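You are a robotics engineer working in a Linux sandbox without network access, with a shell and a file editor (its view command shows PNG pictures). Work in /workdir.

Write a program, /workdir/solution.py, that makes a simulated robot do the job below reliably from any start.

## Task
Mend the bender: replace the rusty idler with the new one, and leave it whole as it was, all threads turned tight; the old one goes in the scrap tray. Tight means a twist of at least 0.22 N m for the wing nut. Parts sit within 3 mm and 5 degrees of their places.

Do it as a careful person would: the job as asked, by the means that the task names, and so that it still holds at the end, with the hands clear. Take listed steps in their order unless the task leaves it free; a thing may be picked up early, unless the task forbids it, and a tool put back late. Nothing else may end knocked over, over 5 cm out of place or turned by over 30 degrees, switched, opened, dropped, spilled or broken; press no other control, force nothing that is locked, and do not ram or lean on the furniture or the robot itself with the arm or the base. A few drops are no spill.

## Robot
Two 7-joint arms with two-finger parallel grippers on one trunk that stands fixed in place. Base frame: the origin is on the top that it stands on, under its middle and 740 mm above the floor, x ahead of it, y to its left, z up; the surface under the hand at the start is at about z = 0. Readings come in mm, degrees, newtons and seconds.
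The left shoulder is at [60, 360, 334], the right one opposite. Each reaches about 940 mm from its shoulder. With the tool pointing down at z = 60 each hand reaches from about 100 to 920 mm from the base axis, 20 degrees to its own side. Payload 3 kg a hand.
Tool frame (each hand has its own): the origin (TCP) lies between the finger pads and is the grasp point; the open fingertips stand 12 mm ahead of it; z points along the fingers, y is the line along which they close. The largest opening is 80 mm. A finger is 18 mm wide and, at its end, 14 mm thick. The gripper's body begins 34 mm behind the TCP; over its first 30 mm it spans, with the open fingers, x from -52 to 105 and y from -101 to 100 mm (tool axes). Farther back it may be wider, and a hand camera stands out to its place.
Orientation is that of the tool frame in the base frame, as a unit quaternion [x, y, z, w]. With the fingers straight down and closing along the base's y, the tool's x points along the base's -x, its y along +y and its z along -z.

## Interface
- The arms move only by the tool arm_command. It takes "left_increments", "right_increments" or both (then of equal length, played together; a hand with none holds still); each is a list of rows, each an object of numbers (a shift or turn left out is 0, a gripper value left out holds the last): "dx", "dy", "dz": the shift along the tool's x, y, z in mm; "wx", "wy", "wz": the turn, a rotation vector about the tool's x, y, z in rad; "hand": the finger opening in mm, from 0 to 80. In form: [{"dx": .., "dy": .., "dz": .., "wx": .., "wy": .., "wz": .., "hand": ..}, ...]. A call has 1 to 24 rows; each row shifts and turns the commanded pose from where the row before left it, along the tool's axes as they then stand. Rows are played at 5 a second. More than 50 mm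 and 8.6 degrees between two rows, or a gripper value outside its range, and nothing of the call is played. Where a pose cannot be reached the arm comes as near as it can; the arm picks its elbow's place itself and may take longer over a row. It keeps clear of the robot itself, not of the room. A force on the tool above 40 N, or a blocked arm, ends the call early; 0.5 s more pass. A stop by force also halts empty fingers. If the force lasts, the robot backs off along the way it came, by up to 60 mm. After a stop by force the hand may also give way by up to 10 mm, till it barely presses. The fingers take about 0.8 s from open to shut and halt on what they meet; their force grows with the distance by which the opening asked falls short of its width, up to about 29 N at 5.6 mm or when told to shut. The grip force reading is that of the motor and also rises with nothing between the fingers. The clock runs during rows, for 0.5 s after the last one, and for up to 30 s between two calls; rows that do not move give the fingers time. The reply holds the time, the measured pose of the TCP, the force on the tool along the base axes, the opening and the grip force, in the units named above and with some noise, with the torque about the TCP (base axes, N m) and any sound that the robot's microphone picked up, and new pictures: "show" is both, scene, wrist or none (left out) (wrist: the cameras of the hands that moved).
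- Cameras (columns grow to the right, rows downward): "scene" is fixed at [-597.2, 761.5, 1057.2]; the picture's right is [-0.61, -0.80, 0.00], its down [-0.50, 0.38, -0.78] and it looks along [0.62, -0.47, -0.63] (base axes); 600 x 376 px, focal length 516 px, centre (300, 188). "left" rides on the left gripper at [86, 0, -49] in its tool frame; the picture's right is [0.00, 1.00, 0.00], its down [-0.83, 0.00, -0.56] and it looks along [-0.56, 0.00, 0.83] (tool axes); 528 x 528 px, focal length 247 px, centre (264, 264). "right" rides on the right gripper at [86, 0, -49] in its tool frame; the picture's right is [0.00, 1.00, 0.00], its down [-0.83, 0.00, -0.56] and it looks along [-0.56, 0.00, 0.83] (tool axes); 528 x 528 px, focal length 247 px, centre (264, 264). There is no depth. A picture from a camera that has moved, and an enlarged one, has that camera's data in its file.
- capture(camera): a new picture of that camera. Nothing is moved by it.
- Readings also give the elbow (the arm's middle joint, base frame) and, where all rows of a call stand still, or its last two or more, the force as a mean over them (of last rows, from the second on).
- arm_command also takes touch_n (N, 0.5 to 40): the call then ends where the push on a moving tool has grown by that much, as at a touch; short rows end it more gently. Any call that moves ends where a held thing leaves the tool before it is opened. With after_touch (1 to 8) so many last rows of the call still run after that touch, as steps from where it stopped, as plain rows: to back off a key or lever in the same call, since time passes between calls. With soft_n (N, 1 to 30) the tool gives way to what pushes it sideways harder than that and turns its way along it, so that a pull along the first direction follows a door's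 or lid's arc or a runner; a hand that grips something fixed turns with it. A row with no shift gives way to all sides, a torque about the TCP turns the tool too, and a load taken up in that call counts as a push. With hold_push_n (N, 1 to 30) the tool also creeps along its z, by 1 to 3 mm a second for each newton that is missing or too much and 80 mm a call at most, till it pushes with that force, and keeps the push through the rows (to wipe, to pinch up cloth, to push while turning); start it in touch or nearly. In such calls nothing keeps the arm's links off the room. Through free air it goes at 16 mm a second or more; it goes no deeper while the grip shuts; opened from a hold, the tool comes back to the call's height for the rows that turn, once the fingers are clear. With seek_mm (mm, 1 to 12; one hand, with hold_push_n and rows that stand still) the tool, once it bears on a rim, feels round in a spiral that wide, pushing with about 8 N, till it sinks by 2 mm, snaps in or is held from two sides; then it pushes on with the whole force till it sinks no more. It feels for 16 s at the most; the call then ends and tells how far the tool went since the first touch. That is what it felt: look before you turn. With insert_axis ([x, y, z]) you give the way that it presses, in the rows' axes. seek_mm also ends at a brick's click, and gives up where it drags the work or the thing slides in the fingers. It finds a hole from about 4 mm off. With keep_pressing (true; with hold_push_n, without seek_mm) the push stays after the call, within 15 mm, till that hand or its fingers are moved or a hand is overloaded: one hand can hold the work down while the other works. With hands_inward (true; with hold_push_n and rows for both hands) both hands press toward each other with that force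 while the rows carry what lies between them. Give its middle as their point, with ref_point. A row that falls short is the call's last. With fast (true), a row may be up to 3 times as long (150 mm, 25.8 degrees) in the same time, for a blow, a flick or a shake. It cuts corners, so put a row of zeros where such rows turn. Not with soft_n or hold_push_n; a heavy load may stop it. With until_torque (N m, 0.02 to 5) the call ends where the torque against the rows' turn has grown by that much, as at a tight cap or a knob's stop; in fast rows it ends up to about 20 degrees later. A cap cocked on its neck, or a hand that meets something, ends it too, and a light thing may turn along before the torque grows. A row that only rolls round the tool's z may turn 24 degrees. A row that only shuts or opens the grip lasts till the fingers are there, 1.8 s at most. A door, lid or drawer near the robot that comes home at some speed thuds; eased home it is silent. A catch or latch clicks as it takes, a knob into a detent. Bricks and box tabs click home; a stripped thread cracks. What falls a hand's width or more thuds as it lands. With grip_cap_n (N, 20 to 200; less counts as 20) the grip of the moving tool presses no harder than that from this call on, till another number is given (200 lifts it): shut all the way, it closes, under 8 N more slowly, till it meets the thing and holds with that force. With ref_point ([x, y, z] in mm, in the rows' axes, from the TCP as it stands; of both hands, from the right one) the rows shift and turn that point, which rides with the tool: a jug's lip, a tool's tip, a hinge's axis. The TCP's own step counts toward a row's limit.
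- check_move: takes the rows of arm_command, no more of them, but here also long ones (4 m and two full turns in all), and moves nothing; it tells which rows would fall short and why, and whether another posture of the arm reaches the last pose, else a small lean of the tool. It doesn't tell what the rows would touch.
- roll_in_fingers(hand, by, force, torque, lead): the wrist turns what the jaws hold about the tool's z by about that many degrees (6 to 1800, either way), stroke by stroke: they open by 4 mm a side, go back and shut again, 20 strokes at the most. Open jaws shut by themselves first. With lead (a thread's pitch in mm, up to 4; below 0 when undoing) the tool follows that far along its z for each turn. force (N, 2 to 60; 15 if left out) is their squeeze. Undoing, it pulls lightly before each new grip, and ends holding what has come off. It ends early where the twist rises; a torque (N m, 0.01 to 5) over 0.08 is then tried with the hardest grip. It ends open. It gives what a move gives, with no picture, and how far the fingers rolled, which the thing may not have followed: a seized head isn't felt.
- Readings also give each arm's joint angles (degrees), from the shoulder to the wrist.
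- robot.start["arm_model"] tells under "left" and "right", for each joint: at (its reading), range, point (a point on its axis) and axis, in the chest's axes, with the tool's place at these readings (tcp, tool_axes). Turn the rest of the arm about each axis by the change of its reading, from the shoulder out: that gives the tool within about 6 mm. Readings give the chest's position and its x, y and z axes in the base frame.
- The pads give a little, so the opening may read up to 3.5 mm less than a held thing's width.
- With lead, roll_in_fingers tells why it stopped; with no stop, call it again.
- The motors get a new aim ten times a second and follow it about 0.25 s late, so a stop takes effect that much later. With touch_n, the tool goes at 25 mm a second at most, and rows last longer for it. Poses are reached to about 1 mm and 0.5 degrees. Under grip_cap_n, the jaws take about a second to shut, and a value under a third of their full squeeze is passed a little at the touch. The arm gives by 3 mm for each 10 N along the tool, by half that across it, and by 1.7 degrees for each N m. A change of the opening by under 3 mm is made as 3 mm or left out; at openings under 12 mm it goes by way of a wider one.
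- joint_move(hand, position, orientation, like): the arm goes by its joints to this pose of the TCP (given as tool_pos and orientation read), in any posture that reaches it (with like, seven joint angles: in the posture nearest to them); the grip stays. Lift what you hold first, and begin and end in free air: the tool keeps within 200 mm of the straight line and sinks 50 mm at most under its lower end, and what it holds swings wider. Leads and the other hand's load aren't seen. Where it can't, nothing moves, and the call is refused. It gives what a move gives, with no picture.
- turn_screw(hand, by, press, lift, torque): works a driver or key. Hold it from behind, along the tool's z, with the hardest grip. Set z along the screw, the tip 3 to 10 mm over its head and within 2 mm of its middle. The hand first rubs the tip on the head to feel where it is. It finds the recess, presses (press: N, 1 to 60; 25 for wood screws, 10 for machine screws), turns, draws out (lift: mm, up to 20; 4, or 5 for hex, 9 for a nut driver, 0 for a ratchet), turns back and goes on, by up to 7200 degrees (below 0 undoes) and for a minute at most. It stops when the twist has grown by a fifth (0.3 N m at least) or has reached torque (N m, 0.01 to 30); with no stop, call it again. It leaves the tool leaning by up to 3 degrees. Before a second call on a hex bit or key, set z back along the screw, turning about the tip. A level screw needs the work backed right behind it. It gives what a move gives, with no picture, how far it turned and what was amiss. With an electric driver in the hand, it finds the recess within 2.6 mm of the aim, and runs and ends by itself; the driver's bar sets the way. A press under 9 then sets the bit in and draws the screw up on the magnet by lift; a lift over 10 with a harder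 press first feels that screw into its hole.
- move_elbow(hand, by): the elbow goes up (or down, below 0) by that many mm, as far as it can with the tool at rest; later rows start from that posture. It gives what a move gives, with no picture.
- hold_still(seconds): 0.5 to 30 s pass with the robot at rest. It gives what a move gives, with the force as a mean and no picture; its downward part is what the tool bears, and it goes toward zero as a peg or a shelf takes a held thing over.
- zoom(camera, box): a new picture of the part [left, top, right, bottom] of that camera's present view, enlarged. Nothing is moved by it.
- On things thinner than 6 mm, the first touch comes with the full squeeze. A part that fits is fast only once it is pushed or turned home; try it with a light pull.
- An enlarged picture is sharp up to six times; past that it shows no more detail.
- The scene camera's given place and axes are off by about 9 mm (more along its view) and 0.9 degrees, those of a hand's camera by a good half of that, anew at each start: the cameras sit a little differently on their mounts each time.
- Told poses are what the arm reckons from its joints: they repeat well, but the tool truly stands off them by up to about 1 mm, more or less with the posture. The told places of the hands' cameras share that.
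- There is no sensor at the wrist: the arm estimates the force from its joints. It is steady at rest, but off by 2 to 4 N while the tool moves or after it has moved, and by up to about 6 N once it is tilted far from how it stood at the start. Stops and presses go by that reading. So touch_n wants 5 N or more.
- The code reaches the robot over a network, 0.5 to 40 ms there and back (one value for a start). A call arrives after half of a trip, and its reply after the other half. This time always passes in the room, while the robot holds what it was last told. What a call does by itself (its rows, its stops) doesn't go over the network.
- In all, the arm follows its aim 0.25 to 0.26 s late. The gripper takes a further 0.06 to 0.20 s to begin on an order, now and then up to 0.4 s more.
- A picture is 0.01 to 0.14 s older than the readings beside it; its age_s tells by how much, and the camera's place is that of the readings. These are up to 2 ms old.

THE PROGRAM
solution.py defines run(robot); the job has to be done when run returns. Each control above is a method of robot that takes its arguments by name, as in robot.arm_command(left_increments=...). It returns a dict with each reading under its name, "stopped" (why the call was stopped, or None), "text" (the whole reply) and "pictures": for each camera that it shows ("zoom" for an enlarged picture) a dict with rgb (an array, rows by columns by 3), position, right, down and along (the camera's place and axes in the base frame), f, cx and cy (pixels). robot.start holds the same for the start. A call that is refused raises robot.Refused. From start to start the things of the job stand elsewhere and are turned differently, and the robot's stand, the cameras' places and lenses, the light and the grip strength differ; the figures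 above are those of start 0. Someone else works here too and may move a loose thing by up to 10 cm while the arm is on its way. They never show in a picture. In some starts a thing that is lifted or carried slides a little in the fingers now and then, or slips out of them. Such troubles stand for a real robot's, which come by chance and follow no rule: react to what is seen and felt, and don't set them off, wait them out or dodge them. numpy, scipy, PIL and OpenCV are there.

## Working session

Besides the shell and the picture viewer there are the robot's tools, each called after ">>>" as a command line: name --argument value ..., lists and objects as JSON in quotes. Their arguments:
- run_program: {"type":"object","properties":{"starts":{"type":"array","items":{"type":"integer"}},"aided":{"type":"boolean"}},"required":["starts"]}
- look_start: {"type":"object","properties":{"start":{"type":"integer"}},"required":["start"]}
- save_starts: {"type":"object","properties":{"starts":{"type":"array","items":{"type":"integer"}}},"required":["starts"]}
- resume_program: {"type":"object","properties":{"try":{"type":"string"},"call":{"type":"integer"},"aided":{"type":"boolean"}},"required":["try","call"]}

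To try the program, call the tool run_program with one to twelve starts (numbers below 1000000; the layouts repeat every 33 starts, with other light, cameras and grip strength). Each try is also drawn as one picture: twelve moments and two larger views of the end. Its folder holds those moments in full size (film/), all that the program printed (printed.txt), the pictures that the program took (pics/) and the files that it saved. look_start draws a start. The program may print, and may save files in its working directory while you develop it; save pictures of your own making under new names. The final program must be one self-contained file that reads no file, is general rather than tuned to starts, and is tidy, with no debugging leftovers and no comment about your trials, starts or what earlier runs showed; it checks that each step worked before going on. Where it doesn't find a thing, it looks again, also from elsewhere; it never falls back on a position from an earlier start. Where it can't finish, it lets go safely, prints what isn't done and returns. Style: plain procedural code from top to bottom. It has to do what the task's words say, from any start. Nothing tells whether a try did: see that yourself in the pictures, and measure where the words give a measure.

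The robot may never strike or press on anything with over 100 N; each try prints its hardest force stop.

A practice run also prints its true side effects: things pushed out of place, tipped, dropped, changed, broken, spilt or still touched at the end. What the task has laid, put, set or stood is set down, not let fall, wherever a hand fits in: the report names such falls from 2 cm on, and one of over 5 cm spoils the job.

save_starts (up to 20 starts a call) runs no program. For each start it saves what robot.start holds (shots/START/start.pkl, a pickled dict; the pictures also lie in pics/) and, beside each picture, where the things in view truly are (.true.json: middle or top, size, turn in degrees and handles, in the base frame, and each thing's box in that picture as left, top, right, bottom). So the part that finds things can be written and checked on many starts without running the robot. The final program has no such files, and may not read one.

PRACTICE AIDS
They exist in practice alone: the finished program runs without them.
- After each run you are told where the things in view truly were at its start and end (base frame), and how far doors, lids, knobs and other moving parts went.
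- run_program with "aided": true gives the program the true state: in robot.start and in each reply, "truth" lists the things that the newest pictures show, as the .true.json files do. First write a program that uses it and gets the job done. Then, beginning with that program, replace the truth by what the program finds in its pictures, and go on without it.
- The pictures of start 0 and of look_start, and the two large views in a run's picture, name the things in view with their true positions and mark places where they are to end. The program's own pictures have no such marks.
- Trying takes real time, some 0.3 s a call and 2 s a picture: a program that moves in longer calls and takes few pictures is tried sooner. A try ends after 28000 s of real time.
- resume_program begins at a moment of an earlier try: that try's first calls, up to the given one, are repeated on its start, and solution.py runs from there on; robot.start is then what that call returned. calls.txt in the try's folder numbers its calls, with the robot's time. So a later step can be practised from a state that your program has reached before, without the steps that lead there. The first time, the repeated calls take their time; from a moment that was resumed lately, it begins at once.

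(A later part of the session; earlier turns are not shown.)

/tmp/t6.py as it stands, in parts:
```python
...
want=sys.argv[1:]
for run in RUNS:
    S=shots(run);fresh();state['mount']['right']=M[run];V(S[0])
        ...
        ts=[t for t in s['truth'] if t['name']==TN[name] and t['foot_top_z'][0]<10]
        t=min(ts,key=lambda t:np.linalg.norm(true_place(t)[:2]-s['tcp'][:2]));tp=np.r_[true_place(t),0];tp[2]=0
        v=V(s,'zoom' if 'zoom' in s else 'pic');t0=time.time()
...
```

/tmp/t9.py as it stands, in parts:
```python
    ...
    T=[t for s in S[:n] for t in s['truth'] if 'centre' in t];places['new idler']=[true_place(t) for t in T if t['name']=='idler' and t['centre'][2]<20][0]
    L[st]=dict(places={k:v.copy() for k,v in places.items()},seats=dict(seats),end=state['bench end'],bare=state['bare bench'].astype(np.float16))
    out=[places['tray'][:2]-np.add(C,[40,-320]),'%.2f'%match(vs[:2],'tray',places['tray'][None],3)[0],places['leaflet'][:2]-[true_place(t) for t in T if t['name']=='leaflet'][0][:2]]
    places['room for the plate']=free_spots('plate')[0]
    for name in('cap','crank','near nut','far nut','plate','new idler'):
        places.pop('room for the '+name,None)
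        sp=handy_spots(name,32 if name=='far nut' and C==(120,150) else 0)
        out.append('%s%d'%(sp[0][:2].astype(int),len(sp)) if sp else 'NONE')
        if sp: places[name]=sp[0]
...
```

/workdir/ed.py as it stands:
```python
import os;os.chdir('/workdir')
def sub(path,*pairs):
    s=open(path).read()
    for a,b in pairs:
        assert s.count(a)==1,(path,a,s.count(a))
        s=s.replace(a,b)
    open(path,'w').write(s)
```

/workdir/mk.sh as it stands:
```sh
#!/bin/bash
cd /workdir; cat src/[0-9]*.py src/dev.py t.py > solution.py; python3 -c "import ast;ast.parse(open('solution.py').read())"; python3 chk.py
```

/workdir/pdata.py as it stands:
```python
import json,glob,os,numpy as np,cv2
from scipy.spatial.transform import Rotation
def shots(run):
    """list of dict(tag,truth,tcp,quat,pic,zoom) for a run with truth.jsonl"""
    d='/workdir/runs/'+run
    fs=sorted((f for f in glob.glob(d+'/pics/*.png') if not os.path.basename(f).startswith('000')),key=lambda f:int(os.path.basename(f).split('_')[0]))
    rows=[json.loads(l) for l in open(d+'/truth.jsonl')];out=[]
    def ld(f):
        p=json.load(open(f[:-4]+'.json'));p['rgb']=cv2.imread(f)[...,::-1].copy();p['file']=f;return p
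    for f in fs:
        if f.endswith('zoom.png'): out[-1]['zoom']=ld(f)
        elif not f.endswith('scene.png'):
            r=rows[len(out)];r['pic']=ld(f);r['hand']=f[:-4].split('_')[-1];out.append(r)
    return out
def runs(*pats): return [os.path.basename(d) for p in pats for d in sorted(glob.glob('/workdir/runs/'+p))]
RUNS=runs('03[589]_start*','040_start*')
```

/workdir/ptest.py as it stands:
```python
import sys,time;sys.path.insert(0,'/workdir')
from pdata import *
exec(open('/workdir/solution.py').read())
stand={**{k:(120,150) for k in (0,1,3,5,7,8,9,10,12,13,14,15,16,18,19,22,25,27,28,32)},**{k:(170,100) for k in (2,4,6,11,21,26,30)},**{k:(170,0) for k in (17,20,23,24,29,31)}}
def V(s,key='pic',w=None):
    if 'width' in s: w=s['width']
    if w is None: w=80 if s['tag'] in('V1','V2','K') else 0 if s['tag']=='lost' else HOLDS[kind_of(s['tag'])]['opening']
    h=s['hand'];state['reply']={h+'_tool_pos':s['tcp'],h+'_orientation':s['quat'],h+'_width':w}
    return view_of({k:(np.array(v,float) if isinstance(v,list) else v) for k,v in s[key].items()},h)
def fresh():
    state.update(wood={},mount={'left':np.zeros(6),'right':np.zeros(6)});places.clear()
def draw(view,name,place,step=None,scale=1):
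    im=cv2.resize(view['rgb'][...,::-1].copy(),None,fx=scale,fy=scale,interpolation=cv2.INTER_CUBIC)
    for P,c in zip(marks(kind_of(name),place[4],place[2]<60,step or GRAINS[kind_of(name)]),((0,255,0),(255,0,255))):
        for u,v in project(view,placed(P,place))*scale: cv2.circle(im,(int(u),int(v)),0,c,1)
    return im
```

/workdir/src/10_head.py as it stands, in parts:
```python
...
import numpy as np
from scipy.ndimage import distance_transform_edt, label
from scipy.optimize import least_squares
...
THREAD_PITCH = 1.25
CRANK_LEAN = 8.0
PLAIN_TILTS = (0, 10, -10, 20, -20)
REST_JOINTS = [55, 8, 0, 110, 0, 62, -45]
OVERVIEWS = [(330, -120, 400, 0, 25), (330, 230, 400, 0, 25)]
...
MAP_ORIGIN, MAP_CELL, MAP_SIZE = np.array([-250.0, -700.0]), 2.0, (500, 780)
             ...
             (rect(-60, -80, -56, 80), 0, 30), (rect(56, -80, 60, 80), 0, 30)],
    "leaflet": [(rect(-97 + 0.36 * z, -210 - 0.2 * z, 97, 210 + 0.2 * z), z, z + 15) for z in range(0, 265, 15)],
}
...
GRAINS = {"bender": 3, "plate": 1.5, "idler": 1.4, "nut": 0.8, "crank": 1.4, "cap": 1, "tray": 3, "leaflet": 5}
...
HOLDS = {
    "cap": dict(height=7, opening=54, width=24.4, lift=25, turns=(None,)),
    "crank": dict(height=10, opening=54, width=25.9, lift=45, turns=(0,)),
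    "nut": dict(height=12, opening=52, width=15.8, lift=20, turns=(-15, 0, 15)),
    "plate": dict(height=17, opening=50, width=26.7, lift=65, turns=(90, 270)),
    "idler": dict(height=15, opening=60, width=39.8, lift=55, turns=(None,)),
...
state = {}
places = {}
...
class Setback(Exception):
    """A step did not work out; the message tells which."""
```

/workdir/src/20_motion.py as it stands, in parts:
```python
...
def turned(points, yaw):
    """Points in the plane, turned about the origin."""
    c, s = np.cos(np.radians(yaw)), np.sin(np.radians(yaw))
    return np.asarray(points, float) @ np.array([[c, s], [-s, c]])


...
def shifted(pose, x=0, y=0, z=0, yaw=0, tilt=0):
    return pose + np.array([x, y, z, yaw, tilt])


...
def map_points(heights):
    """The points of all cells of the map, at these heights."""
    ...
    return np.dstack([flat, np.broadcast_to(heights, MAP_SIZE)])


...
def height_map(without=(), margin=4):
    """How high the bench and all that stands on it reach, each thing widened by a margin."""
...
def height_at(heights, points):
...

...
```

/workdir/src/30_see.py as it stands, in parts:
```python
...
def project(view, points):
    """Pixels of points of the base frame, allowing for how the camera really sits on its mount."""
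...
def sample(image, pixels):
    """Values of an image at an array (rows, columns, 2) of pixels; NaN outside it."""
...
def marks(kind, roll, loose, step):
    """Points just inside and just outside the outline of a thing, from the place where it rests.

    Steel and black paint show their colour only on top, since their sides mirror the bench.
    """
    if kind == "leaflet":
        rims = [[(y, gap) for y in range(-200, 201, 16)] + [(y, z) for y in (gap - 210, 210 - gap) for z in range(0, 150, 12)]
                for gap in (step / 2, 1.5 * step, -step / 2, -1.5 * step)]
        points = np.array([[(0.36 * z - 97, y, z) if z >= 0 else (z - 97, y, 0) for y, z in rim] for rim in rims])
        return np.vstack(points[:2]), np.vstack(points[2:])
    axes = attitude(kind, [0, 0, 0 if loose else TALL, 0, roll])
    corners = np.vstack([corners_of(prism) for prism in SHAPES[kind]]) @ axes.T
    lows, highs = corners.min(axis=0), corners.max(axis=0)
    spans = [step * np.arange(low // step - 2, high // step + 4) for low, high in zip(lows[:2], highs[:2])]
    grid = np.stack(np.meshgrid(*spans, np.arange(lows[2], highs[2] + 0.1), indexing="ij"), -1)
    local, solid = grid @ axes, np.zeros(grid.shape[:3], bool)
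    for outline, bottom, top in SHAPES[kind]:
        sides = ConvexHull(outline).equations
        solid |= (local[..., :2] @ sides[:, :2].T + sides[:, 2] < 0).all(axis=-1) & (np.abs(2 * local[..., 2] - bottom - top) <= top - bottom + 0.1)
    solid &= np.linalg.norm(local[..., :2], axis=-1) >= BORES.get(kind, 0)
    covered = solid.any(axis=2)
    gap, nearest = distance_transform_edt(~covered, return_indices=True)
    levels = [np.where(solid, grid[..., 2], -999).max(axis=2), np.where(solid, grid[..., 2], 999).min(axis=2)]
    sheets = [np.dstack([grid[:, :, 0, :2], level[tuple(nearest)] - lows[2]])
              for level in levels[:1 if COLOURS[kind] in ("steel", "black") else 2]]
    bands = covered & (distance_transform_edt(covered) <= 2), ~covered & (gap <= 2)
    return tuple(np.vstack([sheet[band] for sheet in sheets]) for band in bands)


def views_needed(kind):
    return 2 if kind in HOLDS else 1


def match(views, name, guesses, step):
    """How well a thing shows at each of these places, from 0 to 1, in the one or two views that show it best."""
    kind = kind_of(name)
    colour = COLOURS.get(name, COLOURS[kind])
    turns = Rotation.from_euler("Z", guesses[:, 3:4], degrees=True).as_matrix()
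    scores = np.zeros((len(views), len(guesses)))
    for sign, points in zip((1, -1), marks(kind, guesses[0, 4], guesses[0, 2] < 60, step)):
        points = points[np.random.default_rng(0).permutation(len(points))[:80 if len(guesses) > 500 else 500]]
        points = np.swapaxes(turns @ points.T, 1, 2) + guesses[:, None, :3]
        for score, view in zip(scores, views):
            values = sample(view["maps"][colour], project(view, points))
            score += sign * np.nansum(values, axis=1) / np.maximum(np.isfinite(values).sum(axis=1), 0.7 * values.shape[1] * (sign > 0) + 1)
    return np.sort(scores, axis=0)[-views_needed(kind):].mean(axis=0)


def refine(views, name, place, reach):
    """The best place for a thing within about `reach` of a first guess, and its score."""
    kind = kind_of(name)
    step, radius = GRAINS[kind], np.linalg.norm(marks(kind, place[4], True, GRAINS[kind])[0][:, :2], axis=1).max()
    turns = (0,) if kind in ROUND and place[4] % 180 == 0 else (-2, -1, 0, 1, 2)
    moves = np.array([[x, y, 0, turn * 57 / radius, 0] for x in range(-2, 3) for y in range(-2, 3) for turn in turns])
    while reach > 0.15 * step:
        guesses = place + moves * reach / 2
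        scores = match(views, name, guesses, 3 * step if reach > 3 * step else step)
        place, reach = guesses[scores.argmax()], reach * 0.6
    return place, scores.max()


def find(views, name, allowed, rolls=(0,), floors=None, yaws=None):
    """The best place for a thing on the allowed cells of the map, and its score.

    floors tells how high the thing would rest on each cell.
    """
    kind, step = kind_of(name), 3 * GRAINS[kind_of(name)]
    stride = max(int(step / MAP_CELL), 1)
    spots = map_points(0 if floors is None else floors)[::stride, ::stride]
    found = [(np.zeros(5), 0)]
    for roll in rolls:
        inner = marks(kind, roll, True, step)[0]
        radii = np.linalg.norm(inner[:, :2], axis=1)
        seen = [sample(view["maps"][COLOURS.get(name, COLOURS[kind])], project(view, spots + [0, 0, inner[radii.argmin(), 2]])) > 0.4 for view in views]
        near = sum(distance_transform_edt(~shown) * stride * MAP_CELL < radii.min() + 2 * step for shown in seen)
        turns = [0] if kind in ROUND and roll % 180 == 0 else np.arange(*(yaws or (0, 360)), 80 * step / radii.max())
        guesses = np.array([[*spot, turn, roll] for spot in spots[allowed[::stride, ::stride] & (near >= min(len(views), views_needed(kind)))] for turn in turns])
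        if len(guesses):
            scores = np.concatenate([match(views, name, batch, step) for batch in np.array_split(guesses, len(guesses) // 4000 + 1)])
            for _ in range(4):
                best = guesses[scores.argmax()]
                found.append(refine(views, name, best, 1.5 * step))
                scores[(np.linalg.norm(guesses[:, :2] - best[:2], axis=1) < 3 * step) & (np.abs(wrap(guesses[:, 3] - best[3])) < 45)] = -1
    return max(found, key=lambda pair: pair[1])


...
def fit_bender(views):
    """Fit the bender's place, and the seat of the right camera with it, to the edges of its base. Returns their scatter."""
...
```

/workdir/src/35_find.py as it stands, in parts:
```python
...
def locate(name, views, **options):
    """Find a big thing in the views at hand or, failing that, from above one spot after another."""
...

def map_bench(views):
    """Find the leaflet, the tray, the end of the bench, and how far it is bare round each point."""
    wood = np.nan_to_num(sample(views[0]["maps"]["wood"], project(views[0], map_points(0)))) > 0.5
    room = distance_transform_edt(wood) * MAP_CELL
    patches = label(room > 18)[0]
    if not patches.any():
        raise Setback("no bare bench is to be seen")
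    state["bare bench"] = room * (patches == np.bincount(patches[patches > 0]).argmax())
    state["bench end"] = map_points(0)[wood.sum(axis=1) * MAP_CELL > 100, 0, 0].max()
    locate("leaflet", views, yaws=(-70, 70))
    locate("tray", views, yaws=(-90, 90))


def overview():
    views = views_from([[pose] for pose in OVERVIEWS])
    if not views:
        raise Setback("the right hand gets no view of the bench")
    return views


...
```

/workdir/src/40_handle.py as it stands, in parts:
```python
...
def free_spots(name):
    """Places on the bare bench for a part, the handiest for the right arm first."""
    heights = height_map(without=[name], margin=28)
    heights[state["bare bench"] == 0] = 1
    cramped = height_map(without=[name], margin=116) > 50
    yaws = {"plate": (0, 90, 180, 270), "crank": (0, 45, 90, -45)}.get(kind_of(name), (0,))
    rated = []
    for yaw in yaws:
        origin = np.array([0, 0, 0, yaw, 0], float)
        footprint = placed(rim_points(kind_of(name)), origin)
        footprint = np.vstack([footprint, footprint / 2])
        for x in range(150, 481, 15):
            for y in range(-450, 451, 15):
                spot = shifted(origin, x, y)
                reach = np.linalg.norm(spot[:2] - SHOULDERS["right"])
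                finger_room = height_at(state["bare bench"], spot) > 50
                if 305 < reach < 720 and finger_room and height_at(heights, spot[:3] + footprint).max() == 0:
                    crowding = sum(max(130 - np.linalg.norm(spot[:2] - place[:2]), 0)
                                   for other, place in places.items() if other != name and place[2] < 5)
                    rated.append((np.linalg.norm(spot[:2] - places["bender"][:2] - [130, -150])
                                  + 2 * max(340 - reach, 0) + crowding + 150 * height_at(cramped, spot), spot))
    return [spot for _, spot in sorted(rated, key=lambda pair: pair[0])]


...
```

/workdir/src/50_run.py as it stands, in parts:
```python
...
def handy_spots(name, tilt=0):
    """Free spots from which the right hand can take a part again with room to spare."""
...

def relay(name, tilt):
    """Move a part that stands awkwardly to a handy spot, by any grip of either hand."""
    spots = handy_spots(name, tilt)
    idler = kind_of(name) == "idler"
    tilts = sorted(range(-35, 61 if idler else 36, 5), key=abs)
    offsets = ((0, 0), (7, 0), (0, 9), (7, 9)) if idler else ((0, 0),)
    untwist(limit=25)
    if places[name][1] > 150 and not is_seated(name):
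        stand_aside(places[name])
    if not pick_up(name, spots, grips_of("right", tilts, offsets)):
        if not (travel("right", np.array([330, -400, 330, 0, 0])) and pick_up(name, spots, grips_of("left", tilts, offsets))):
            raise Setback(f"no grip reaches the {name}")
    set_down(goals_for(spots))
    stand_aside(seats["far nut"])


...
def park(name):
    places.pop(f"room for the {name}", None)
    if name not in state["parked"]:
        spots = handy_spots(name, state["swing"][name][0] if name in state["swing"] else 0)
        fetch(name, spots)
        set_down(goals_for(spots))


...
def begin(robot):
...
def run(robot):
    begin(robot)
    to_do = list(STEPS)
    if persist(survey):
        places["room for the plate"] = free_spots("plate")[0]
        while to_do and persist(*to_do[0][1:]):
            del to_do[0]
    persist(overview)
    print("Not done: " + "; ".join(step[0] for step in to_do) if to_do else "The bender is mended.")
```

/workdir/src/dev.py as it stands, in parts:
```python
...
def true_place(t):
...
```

View /tmp/m.png

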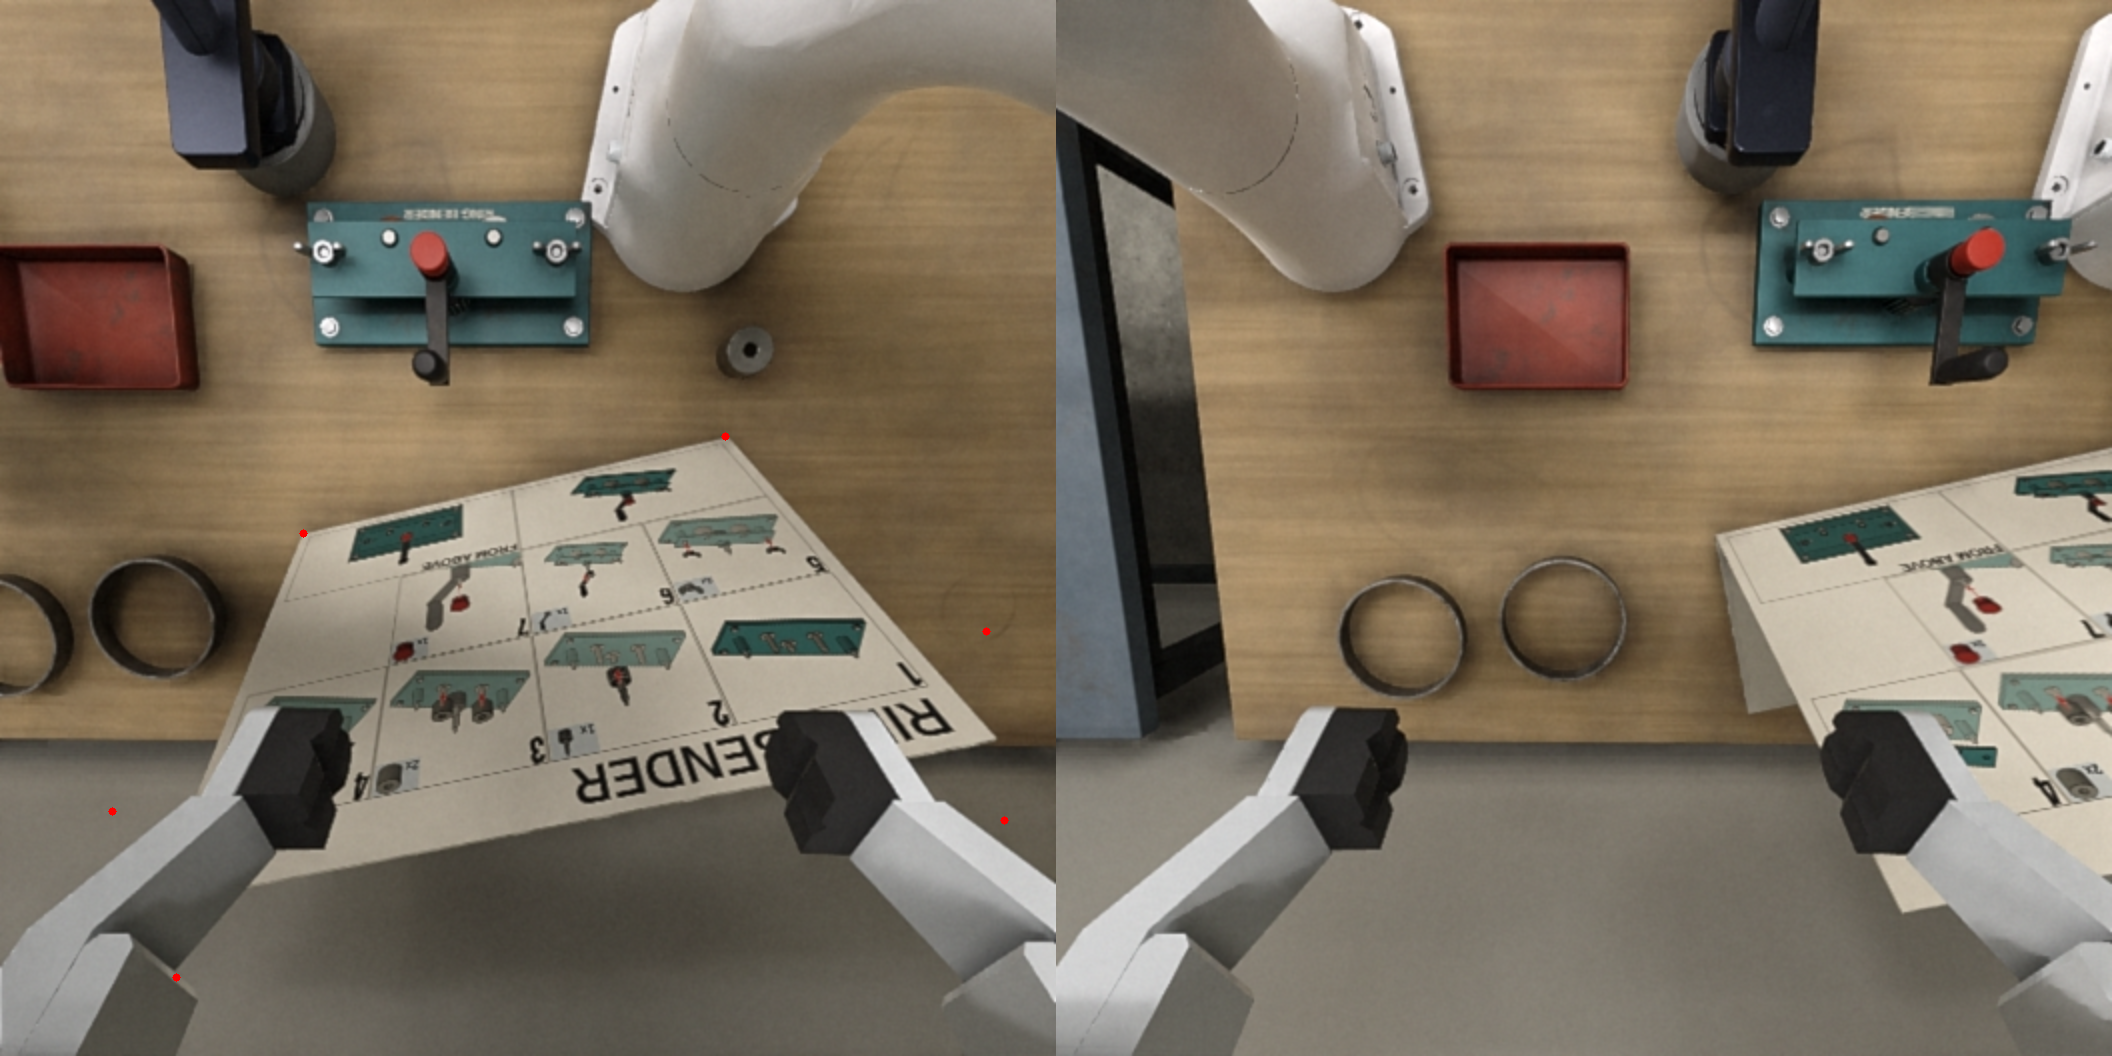

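```bash
cd /workdir && python3 - <<'E'
from ed import sub
sub('src/10_head.py',('-97 + 0.36 * z','-97 + LEAFLET_SLOPE * z'),('CRANK_LEAN = 8.0\n','CRANK_LEAN = 8.0\nLEAFLET_SLOPE = 0.57\n'),('import distance_transform_edt, label','import distance_transform_edt'))
sub('src/30_see.py',('0.36 * z - 97','LEAFLET_SLOPE * z - 97'),
('''    scores = np.zeros((len(views), len(guesses)))
    for sign, points in zip((1, -1), marks(kind, guesses[0, 4], guesses[0, 2] < 60, step)):
''','''    shares = []
    for least_seen, points in zip((0.7, 0.02), marks(kind, guesses[0, 4], guesses[0, 2] < 60, step)):
'''),
('''        for score, view in zip(scores, views):
            values = sample(view["maps"][colour], project(view, points))
            score += sign * np.nansum(values, axis=1) / np.maximum(np.isfinite(values).sum(axis=1), 0.7 * values.shape[1] * (sign > 0) + 1)
    return np.sort(scores, axis=0)''','''        values = np.array([sample(view["maps"][colour], project(view, points)) for view in views])
        shares.append(np.nansum(values, axis=2) / np.maximum(np.isfinite(values).sum(axis=2), least_seen * values.shape[2]))
    inside, outside = shares
    return np.sort(np.sqrt(inside) * (inside - outside), axis=0)'''))
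s=open('src/35_find.py').read()
a=s.index('def map_bench');b=s.index('def overview')
s=s[:a]+'''def map_bench(views):
    """Find the end of the bench, the leaflet and the tray, and how far each point is from anything unknown."""
    wood = np.nan_to_num(sample(views[0]["maps"]["wood"], project(views[0], map_points(0)))) > 0.5
    rows = wood.sum(axis=1) * MAP_CELL > 100
    if not rows.any():
        raise Setback("no bare bench is to be seen")
    state["bench end"] = map_points(0)[rows, 0, 0].max()
    locate("leaflet", views, yaws=(-70, 70))
    locate("tray", views, yaws=(-90, 90))
    known = (height_map(margin=36) > 0) & (map_points(0)[..., 0] < state["bench end"] - 40)
    state["room"] = distance_transform_edt(wood | known) * MAP_CELL


'''+s[b:]
open('src/35_find.py','w').write(s)
sub('src/40_handle.py',('heights[state["bare bench"] == 0] = 1','heights[state["room"] < 14] = 1'),
('height_at(state["bare bench"], spot) > 50','height_at(state["room"], spot) > 48'))
sub('src/50_run.py',('''    places.pop(f"room for the {name}", None)
    if name not in state["parked"]:
        spots = handy_spots(name, state["swing"][name][0] if name in state["swing"] else 0)
''','''    kept = [places.pop(f"room for the {name}")] if f"room for the {name}" in places else []
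    if name not in state["parked"]:
        spots = kept + handy_spots(name, state["swing"][name][0] if name in state["swing"] else 0)
'''),('places["room for the plate"] = free_spots("plate")[0]','keep_room("plate")'),
('def relay(','''def keep_room(name):
    """Keep a spot free for a big part, so that the small ones do not take it."""
    for spot in handy_spots(name)[:1]:
        places[f"room for the {name}"] = spot


def relay('''))
sub('t_job.py',('places["room for the plate"] = free_spots("plate")[0]','keep_room("plate")'))
E
./res.sh t_job.py - 0 1; sed -i "s/bare=state\['bare bench'\]/room=state['room']/; s/places\['room for the plate'\]=free_spots('plate')\[0\]/keep_room('plate')/; s/places.pop('room for the '+name,None)/k=places.pop('room for the '+name,None)/; s/^        out.append('%s%d'/        sp=([k] if k is not None else [])+sp\n        out.append('%s%d'/" /tmp/t9.py; python3 /tmp/t9.py; cp /tmp/t9.py mklay.py
```

```text
0 [-0.4  1.3] 0.57 [2.1 0.5] [ 285 -105]40 [285  45]40 [ 330 -150]40 [150 -30]40 [315 -15]26 [255 195]40
1 [1.1 1.4] 0.54 [-1.2  1.4] [360 -75]40 [360  60]40 [270 150]40 [ 330 -150]40 [300   0]10 [180 -30]40
15 [0.9 1.7] 0.59 [0.5 1.1] [360 -75]40 [390  45]40 [ 330 -150]40 [180 -15]40 [300   0]29 [240 225]40
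16 [2.3 1.2] 0.55 [2.2 0.8] [360 -75]40 [405  45]40 [ 330 -150]40 [180 -15]40 [300   0]13 [ 375 -240]40
17 [3.2 2.9] 0.45 [2.3 0.3] [ 405 -225]40 [ 405 -135]40 [ 390 -345]40 [300   0]40 [ 345 -150]3 [ 390 -450]40
2 [2.4 1.8] 0.60 [-0.4  1.4] [255 -60]38 [ 390 -360]40 [195 -75]17 [ 390 -450]15 [ 360 -210]2 NONE
23 [  2.7 -15.2] 0.38 [0.8 2.5] [ 405 -225]40 [405 -45]40 [330  15]40 [ 465 -180]40 [ 345 -135]41 [ 390 -345]40
30 [2.4 0.9] 0.60 [0.5 1.1] [ 360 -195]40 [405  45]40 [450 -90]40 [330 105]40 [345 -45]29 [240 -75]40
11 [3.  1.2] 0.57 [1.4 0.9] [ 360 -195]40 [405   0]40 [240 -75]40 [ 420 -285]40 [345 -45]18 [315 120]40
12 [1.5 1.2] 0.57 [ 0.7 -3. ] [360 -75]40 [375  75]40 [ 330 -150]40 [180 -15]40 [300   0]25 [ 375 -240]40
13 [0.5 1.1] 0.57 [ 1. -1.] [255  15]40 [ 390 -405]31 [210 -45]40 [255 135]18 [ 315 -135]15 [240 210]16
14 [1.  1.6] 0.58 [0.5 0.1] [360 -75]40 [435 -30]40 [ 330 -150]40 [180 -15]40 [300   0]15 [240 225]40
22 [-0.2  0.9] 0.56 [-0.4 -2.6] [360  75]40 [360 -75]40 [ 330 -150]40 [180 -15]40 [300   0]13 [ 435 -150]40
25 [1.8 0.2] 0.54 [2.  0.2] [360 -75]40 [405  45]40 [ 330 -150]40 [180 -15]40 [300   0]34 [255 195]40
29 [2.4 1.5] 0.49 [2.2 0.7] [ 420 -210]40 [ 390 -345]40 [300 -45]40 [300 180]40 [ 345 -195]2 [300  90]40
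3 [1.3 0.5] 0.56 [ 1.8 -0.3] [360 -75]40 [435   0]40 [ 330 -150]40 [180 -15]40 [300   0]17 [375  15]40
8 [0.4 0.7] 0.54 [ 1.6 -2.3] [210 -15]40 [ 360 -255]33 [150 -30]38 [375 -60]27 [ 300 -105]9 [240 240]35
28 [1.2 2.4] 0.56 [1.8 1.6] [360 -75]40 [405  45]40 [ 330 -150]40 [180 -15]40 [300   0]34 [255 195]40
4 [1.7 0. ] 0.59 [1.7 0.9] [ 330 -150]40 [435   0]40 [330   0]40 [ 375 -195]40 [360 -60]41 [ 390 -270]40
5 [1.8 0.9] 0.56 [0.3 0.9] [360 -75]40 [390  45]40 [ 330 -150]40 [180 -15]40 [300   0]10 [450 -30]40
6 [2.  0.6] 0.58 [ 2.8 -3.4] [255 -60]40 [ 405 -300]40 [300 -15]40 [285 300]40 [ 345 -165]2 [315  60]40
7 [1.3 1.8] 0.59 [1.7 0.8] [ 285 -105]40 [ 330 -165]36 [150 -15]40 [270  45]40 [315 -15]19 [240 180]40
9 [0.7 1. ] 0.56 [  3.5 -10.7] [240  45]40 [ 360 -255]25 [195 -30]40 [285  90]40 [ 300 -105]9 [240 210]39
10 [0.3 0.2] 0.53 [-0.1  1. ] [270 -90]40 [330  60]40 [ 330 -150]40 [150 -30]40 [315 -30]13 [ 435 -150]40
18 [1.  0.5] 0.55 [0.1 0.8] [360 -75]40 [375  15]40 [ 330 -150]40 [180 -15]40 [300   0]11 [ 375 -240]40
20 [3.7 1.8] 0.42 [ 0.6 -0.9] [ 405 -225]40 [ 480 -120]40 [ 375 -270]40 [ 405 -390]40 [ 345 -120]4 [ 420 -135]40
24 [2.4 1.8] 0.50 [0.6 1.5] [405 -75]40 [ 405 -225]40 [ 390 -345]40 [300   0]40 [ 345 -150]6 [ 390 -450]40
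26 [0.6 0.3] 0.53 [1.4 0.2] [ 360 -195]40 [450 -90]40 [240 -60]40 [ 420 -300]40 [345 -45]3 [285 240]40
31 [3.7 1.8] 0.49 [ 1.6 -0.4] [ 285 -105]40 [ 390 -435]21 [285 -45]40 [ 450 -195]40 [ 375 -255]6 [210 210]40
```

```bash
cd /workdir && cat > /tmp/t12.py <<'E'
exec(open('/workdir/ptest.py').read())
np.set_printoptions(precision=2,suppress=True,linewidth=200)
for run,st,name,tn in(('035_start23',23,'tray','scrap tray'),('040_start42',9,'leaflet','leaflet'),('038_start22',22,'leaflet','leaflet')):
    S=shots(run);begin(type('R',(),{'start':{}}));vs=[V(s) for s in S[:4]];C=stand[st]
    places['bender']=np.array([*C,0,0,0.]);fit_bender(vs)
    tp=[true_place(t) for s in S for t in s['truth'] if t['name']==tn][0]
    G=np.array([shifted(tp,*turned([2,y],tp[3])) for y in range(-24,13,3)])
    for k in(1,3):
        for v in vs[:2]: print(name,k,match([v],name,G,k*GRAINS[name]))
E
python3 /tmp/t12.py
```

```text
Traceback (most recent call last):
  File "/tmp/t12.py", line 6, in <module>
    tp=[true_place(t) for s in S for t in s['truth'] if t['name']==tn][0]
        ~~~~~~~~~~^^^
  File "<string>", line 1439, in true_place
KeyError: 'centre'
```

```bash
cd /workdir && sed -i "s/if t\['name'\]==tn\]/if t['name']==tn and 'centre' in t]/" /tmp/t12.py && python3 /tmp/t12.py
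```

```text
tray 1 [0.22 0.25 0.34 0.37 0.33 0.31 0.34 0.4  0.43 0.4  0.31 0.25 0.24]
tray 1 [-0.29 -0.29 -0.29 -0.28 -0.27 -0.24 -0.13 -0.03 -0.03 -0.06 -0.07 -0.07 -0.06]
tray 3 [0.48 0.56 0.59 0.56 0.54 0.58 0.56 0.54 0.58 0.59 0.54 0.45 0.45]
tray 3 [-0.26 -0.27 -0.27 -0.24 -0.14 -0.03  0.04  0.13  0.24  0.29  0.24  0.21  0.18]
leaflet 1 [0.59 0.61 0.62 0.63 0.63 0.65 0.69 0.67 0.68 0.63 0.6  0.58 0.55]
leaflet 1 [0.38 0.38 0.38 0.38 0.39 0.48 0.56 0.77 0.82 0.82 0.64 0.53 0.4 ]
leaflet 3 [0.77 0.8  0.82 0.8  0.82 0.84 0.85 0.79 0.77 0.74 0.71 0.68 0.63]
leaflet 3 [0.49 0.56 0.67 0.68 0.7  0.79 0.87 0.98 0.99 0.99 0.92 0.85 0.71]
leaflet 1 [-0.07 -0.07 -0.08 -0.09 -0.12 -0.13 -0.12 -0.11 -0.07 -0.06 -0.1  -0.15 -0.21]
leaflet 1 [0.38 0.39 0.41 0.45 0.53 0.61 0.66 0.67 0.68 0.66 0.61 0.55 0.5 ]
leaflet 3 [ 0.03  0.03  0.02  0.01  0.01 -0.02 -0.02 -0.01 -0.   -0.   -0.01 -0.04 -0.07]
leaflet 3 [0.59 0.62 0.69 0.76 0.81 0.86 0.91 0.93 0.92 0.89 0.87 0.83 0.76]
```

```bash
cd /workdir && python3 - <<'E'
from ed import sub
sub('src/30_see.py',('3 * step if reach > 3 * step else step','3 * step if reach > 7 * step else step'),('refine(views, name, best, 1.5 * step)','refine(views, name, best, 2 * step)'))
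E
./mk.sh; python3 mklay.py | cut -c1-40 | paste - - - ; python3 /tmp/t6.py cap crank plate nut idler 2>&1 | awk '{print}' | cut -c1-90 | head -40
```

```text
0 [-0.2  1.3] 0.57 [2.  0.3] [ 285 -105]	1 [1.4 1.2] 0.54 [-1.4  1.2] [360 -75]40	15 [0.9 1.7] 0.59 [0.4 1. ] [360 -75]40 
16 [2.1 1.2] 0.55 [2.  0.6] [360 -75]40 	17 [3.6 2.7] 0.45 [2.2 0.3] [ 405 -225]4	2 [2.3 1.8] 0.60 [-0.5  1.5] [255 -60]38
23 [2.5 2.1] 0.45 [0.9 2.2] [405 -45]40 	30 [2.4 0.6] 0.61 [0.5 0.8] [ 360 -195]4	11 [2.9 0.9] 0.57 [1.3 0.8] [ 360 -195]4
12 [1.6 1.2] 0.57 [ 0.6 -2.6] [360 -75]4	13 [0.5 1. ] 0.57 [ 0.7 -0.7] [255  15]4	14 [0.8 1.4] 0.58 [0.5 0.2] [360 -75]40 
22 [0.  0.4] 0.56 [-0.4 -2.3] [360  75]4	25 [1.5 0.3] 0.54 [2.  0.2] [360 -75]40 	29 [2.5 1.7] 0.49 [1.9 0.3] [ 420 -210]4
3 [1.3 0.3] 0.56 [ 1.7 -0.2] [360 -75]40	8 [0.4 0.6] 0.54 [ -5.4 -25. ] [225   0]	28 [1.1 2.4] 0.56 [2.  1.3] [360 -75]40 
4 [1.8 0. ] 0.59 [1.3 1. ] [ 330 -150]40	5 [1.9 1. ] 0.56 [0.3 0.8] [360 -75]40 [	6 [1.8 0.7] 0.58 [ 2.5 -3.2] [255 -60]40
7 [1.2 2. ] 0.59 [1.6 0.9] [ 285 -105]40	9 [0.9 0.8] 0.56 [0.3 1.2] [225  45]40 [	10 [0.2 0. ] 0.54 [0.3 1. ] [270 -90]40 
18 [0.9 0.5] 0.55 [-0.  1.] [360 -75]40 	20 [3.8 1.8] 0.42 [ 0.5 -1. ] [ 405 -225	24 [2.2 1.8] 0.50 [1.  1.7] [405 -75]40 
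26 [0.7 0.5] 0.53 [1.3 0.5] [ 360 -195]4	31 [3.7 1.6] 0.49 [ 1.9 -0.3] [ 285 -105	
Traceback (most recent call last):
  File "/tmp/t6.py", line 15, in <module>
    p,sc=refine([v],name,tp+[3,-2,0,4,0],8)
                         ~~^~~~~~~~~~~~~
ValueError: operands could not be broadcast together with shapes (6,) (5,) 
```

```bash
cd /workdir && python3 - <<'E'
from ed import sub
sub('src/30_see.py',('    return 2 if kind in HOLDS else 1\n','    return 1 if kind == "tray" else 2\n'))
E
./mk.sh; sed -i "s/'%.2f'%match(vs\[:2\],'tray',places\['tray'\]\[None\],3)\[0\]/'%.2f'%match(vs[:2],'leaflet',places['leaflet'][None],5)[0]/" mklay.py; python3 mklay.py | cut -c1-36 | paste - - - ; sed -i 's/tp=np.r_\[true_place(t),0\]/tp=true_place(t)/; s/^for run in RUNS:/for run in runs("03[589]_start*"):/' /tmp/t6.py; python3 /tmp/t6.py cap crank plate nut idler 2>&1 | cut -c1-72 | paste - - | head -40
```

```text
0 [-0.2  1.3] 0.63 [ 2.3 -0.2] [ 285	1 [1.4 1.2] 0.55 [-1.3  0.9] [360 -7	15 [0.9 1.7] 0.65 [0.7 0.8] [360 -75
16 [2.1 1.2] 0.54 [2.  0.7] [360 -75	17 [3.6 2.7] 0.70 [ 1.9 -0.8] [ 405 	2 [2.3 1.8] 0.77 [-0.4  1.6] [255 -6
23 [2.5 2.1] 0.67 [ 2.1 -0. ] [405 -	30 [2.4 0.6] 0.62 [0.9 0.8] [ 360 -1	11 [2.9 0.9] 0.65 [1.2 0.8] [ 360 -1
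12 [1.6 1.2] 0.32 [-180.3 -236.8] [ 	13 [0.5 1. ] 0.76 [ 1.2 -0.9] [255  	14 [0.8 1.4] 0.63 [1.2 0.3] [360 -75
22 [0.  0.4] 0.39 [-0.8 -3.3] [360  	25 [1.5 0.3] 0.55 [ 2. -0.] [360 -75	29 [2.5 1.7] 0.73 [2.5 1.1] [ 420 -2
3 [1.3 0.3] 0.61 [ 1.8 -1. ] [360 -7	8 [0.4 0.6] 0.41 [ -9.1 -39.6] [240 	28 [1.1 2.4] 0.62 [1.9 1.4] [360 -75
4 [1.8 0. ] 0.58 [0.8 0.8] [ 330 -15	5 [1.9 1. ] 0.51 [0.1 0.6] [360 -75]	6 [1.8 0.7] 0.73 [ 2.5 -3.1] [255 -6
7 [1.2 2. ] 0.69 [1.6 0.3] [ 285 -10	9 [0.9 0.8] 0.79 [0.7 1.3] [225  45]	10 [0.2 0. ] 0.55 [0.3 1.4] [270 -90
18 [0.9 0.5] 0.51 [-0.8  0.6] [360 -	20 [3.8 1.8] 0.61 [-0.1 -1.3] [ 405 	24 [2.2 1.8] 0.68 [1.1 1.3] [405 -75
26 [0.7 0.5] 0.64 [1.3 0.5] [ 360 -1	31 [3.7 1.6] 0.83 [ 2.6 -0.6] [ 300 	
035_start0 new idler right tilt 0 [ 1.2 -1.4  4. ] 0.72 true 0.50 (528, 	035_start0 plate right tilt 0 [ 0.4 -1.1 -0.3] 0.68 true 0.47 (528, 528,
035_start1 new idler right tilt 0 [-0.8  0.1  4. ] 0.62 true 0.55 (528, 	035_start1 new idler right tilt 0 [-0.8  0.1  4. ] 0.80 true 0.69 (528, 
035_start1 plate right tilt 0 [-1.3 -0.5  0.4] 0.74 true 0.62 (528, 528,	035_start1 far nut right tilt 0 [-2.2 -0.1  0.2] 0.78 true 0.07 (528, 52
035_start1 far nut right tilt 0 [-2.   0.1  0.2] 0.77 true 0.08 (528, 52	035_start1 near nut right tilt 0 [-1.1  0.4  0.4] 0.65 true 0.28 (528, 5
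035_start1 crank right tilt 9 [-3.7  2.5  0.1] 0.60 true 0.41 (528, 528,	035_start1 cap right tilt 0 [-0.6 -0.2  4. ] 0.49 true 0.41 (528, 528, 3
035_start17 rusty idler right tilt 0 [0.5 1.  4. ] 0.90 true 0.66 (528, 	035_start17 new idler right tilt 0 [0.4 1.5 4. ] 0.82 true 0.47 (528, 52
035_start17 new idler right tilt 0 [0.9 0.1 4. ] 0.83 true 0.68 (528, 52	035_start17 plate right tilt 0 [ 0.9 -0.4  0.5] 0.75 true 0.64 (528, 528
035_start17 far nut right tilt 0 [ 1.6 -0.6  0.4] 0.65 true 0.14 (528, 5	035_start17 near nut right tilt 0 [ 1.   0.2 -0.3] 0.75 true 0.45 (528, 
035_start17 crank right tilt 9 [-0.9  0.4  0.2] 0.59 true 0.51 (528, 528	035_start17 cap right tilt 0 [ 0.6 -0.3  4. ] 0.49 true 0.39 (528, 528, 
035_start23 rusty idler right tilt 0 [ 1.1 -0.5  4. ] 0.91 true 0.64 (52	035_start23 new idler right tilt 0 [ 2.2 -0.3  4. ] 0.84 true 0.37 (528,
035_start23 new idler right tilt 0 [ 0.3 -1.5  4. ] 0.80 true 0.51 (528,	035_start23 plate right tilt 0 [-0.1 -1.2  0.4] 0.76 true 0.68 (528, 528
035_start23 far nut right tilt 0 [-0.2 -1.2 -0. ] 0.67 true 0.37 (528, 5	035_start23 near nut right tilt 0 [ 1.  -1.1  0.3] 0.75 true 0.33 (528, 
035_start23 crank right tilt 9 [-3.5 -0.6  0.2] 0.62 true 0.55 (528, 528	035_start23 cap right tilt 0 [ 0.3 -1.9  4. ] 0.49 true 0.27 (528, 528, 
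035_start30 new idler right tilt 0 [-0.2 -0.7  4. ] 0.62 true 0.54 (528,	038_start11 new idler right tilt 0 [ 0.7 -0.3  4. ] 0.63 true 0.56 (528,
038_start13 new idler right tilt 0 [0.7 0.3 4. ] 0.82 true 0.70 (528, 52	038_start13 new idler right tilt 0 [0.5 0.4 4. ] 0.79 true 0.71 (528, 52
038_start16 new idler left tilt 0 [ 7.4 -6.1  4. ] 0.27 true 0.09 (528, 	038_start2 new idler right tilt 0 [0.3 0.2 4. ] 0.80 true 0.77 (528, 528
038_start22 new idler right tilt 0 [-0.8 -0.5  4. ] 0.83 true 0.65 (528,	038_start25 crank right tilt 88 [-9.4 10.3 -0.9] 0.06 true 0.00 (528, 52
038_start29 new idler right tilt 0 [ 0.9 -0.1  4. ] 0.74 true 0.59 (528,	038_start3 new idler right tilt 0 [0.8 0.6 4. ] 0.80 true 0.69 (528, 528
```

```bash
cd /workdir && cat > /tmp/t10.py <<'E'
exec(open('/workdir/ptest.py').read())
np.set_printoptions(precision=2,suppress=True,linewidth=200)
ims=[]
for run,st in(('038_start8',8),('038_start12',12)):
    S=shots(run);begin(type('R',(),{'start':{}}));vs=[V(s) for s in S[:5]];C=stand[st]
    places['bender']=np.array([*C,0,0,0.]);fit_bender(vs)
    tp=[true_place(t) for s in S for t in s['truth'] if t['name']=='leaflet' and 'centre' in t][0]
    G=np.array([shifted(tp,*turned([2,y],tp[3])) for y in range(-48,19,6)])
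    for v in vs[:2]:
        for k in(1,3): print(k,match([v],'leaflet',G,5*k))
        im=draw(v,'leaflet',tp);m=np.nan_to_num(v['maps']['print'],nan=.3)
        ims.append(np.vstack([im,np.dstack([m*255]*3).astype(np.uint8)]))
cv2.imwrite('/tmp/m.png',np.hstack(ims))
E
python3 /tmp/t10.py
```

```text
1 [0.44 0.47 0.47 0.48 0.47 0.48 0.47 0.5  0.51 0.44 0.4  0.41]
3 [0.61 0.63 0.64 0.64 0.66 0.66 0.64 0.63 0.62 0.54 0.52 0.5 ]
1 [0.32 0.34 0.34 0.34 0.35 0.35 0.38 0.62 0.8  0.51 0.36 0.35]
3 [0.37 0.39 0.38 0.39 0.52 0.65 0.68 0.93 0.96 0.84 0.66 0.64]
1 [-0.18 -0.17 -0.15 -0.17 -0.12 -0.1  -0.07 -0.06 -0.11 -0.17 -0.22 -0.25]
3 [-0.14 -0.15 -0.16 -0.15 -0.12 -0.1  -0.07 -0.04 -0.03 -0.05 -0.08 -0.14]
1 [0.35 0.35 0.38 0.33 0.3  0.35 0.45 0.64 0.69 0.61 0.53 0.47]
3 [0.39 0.37 0.39 0.37 0.47 0.56 0.71 0.84 0.92 0.87 0.8  0.69]
```

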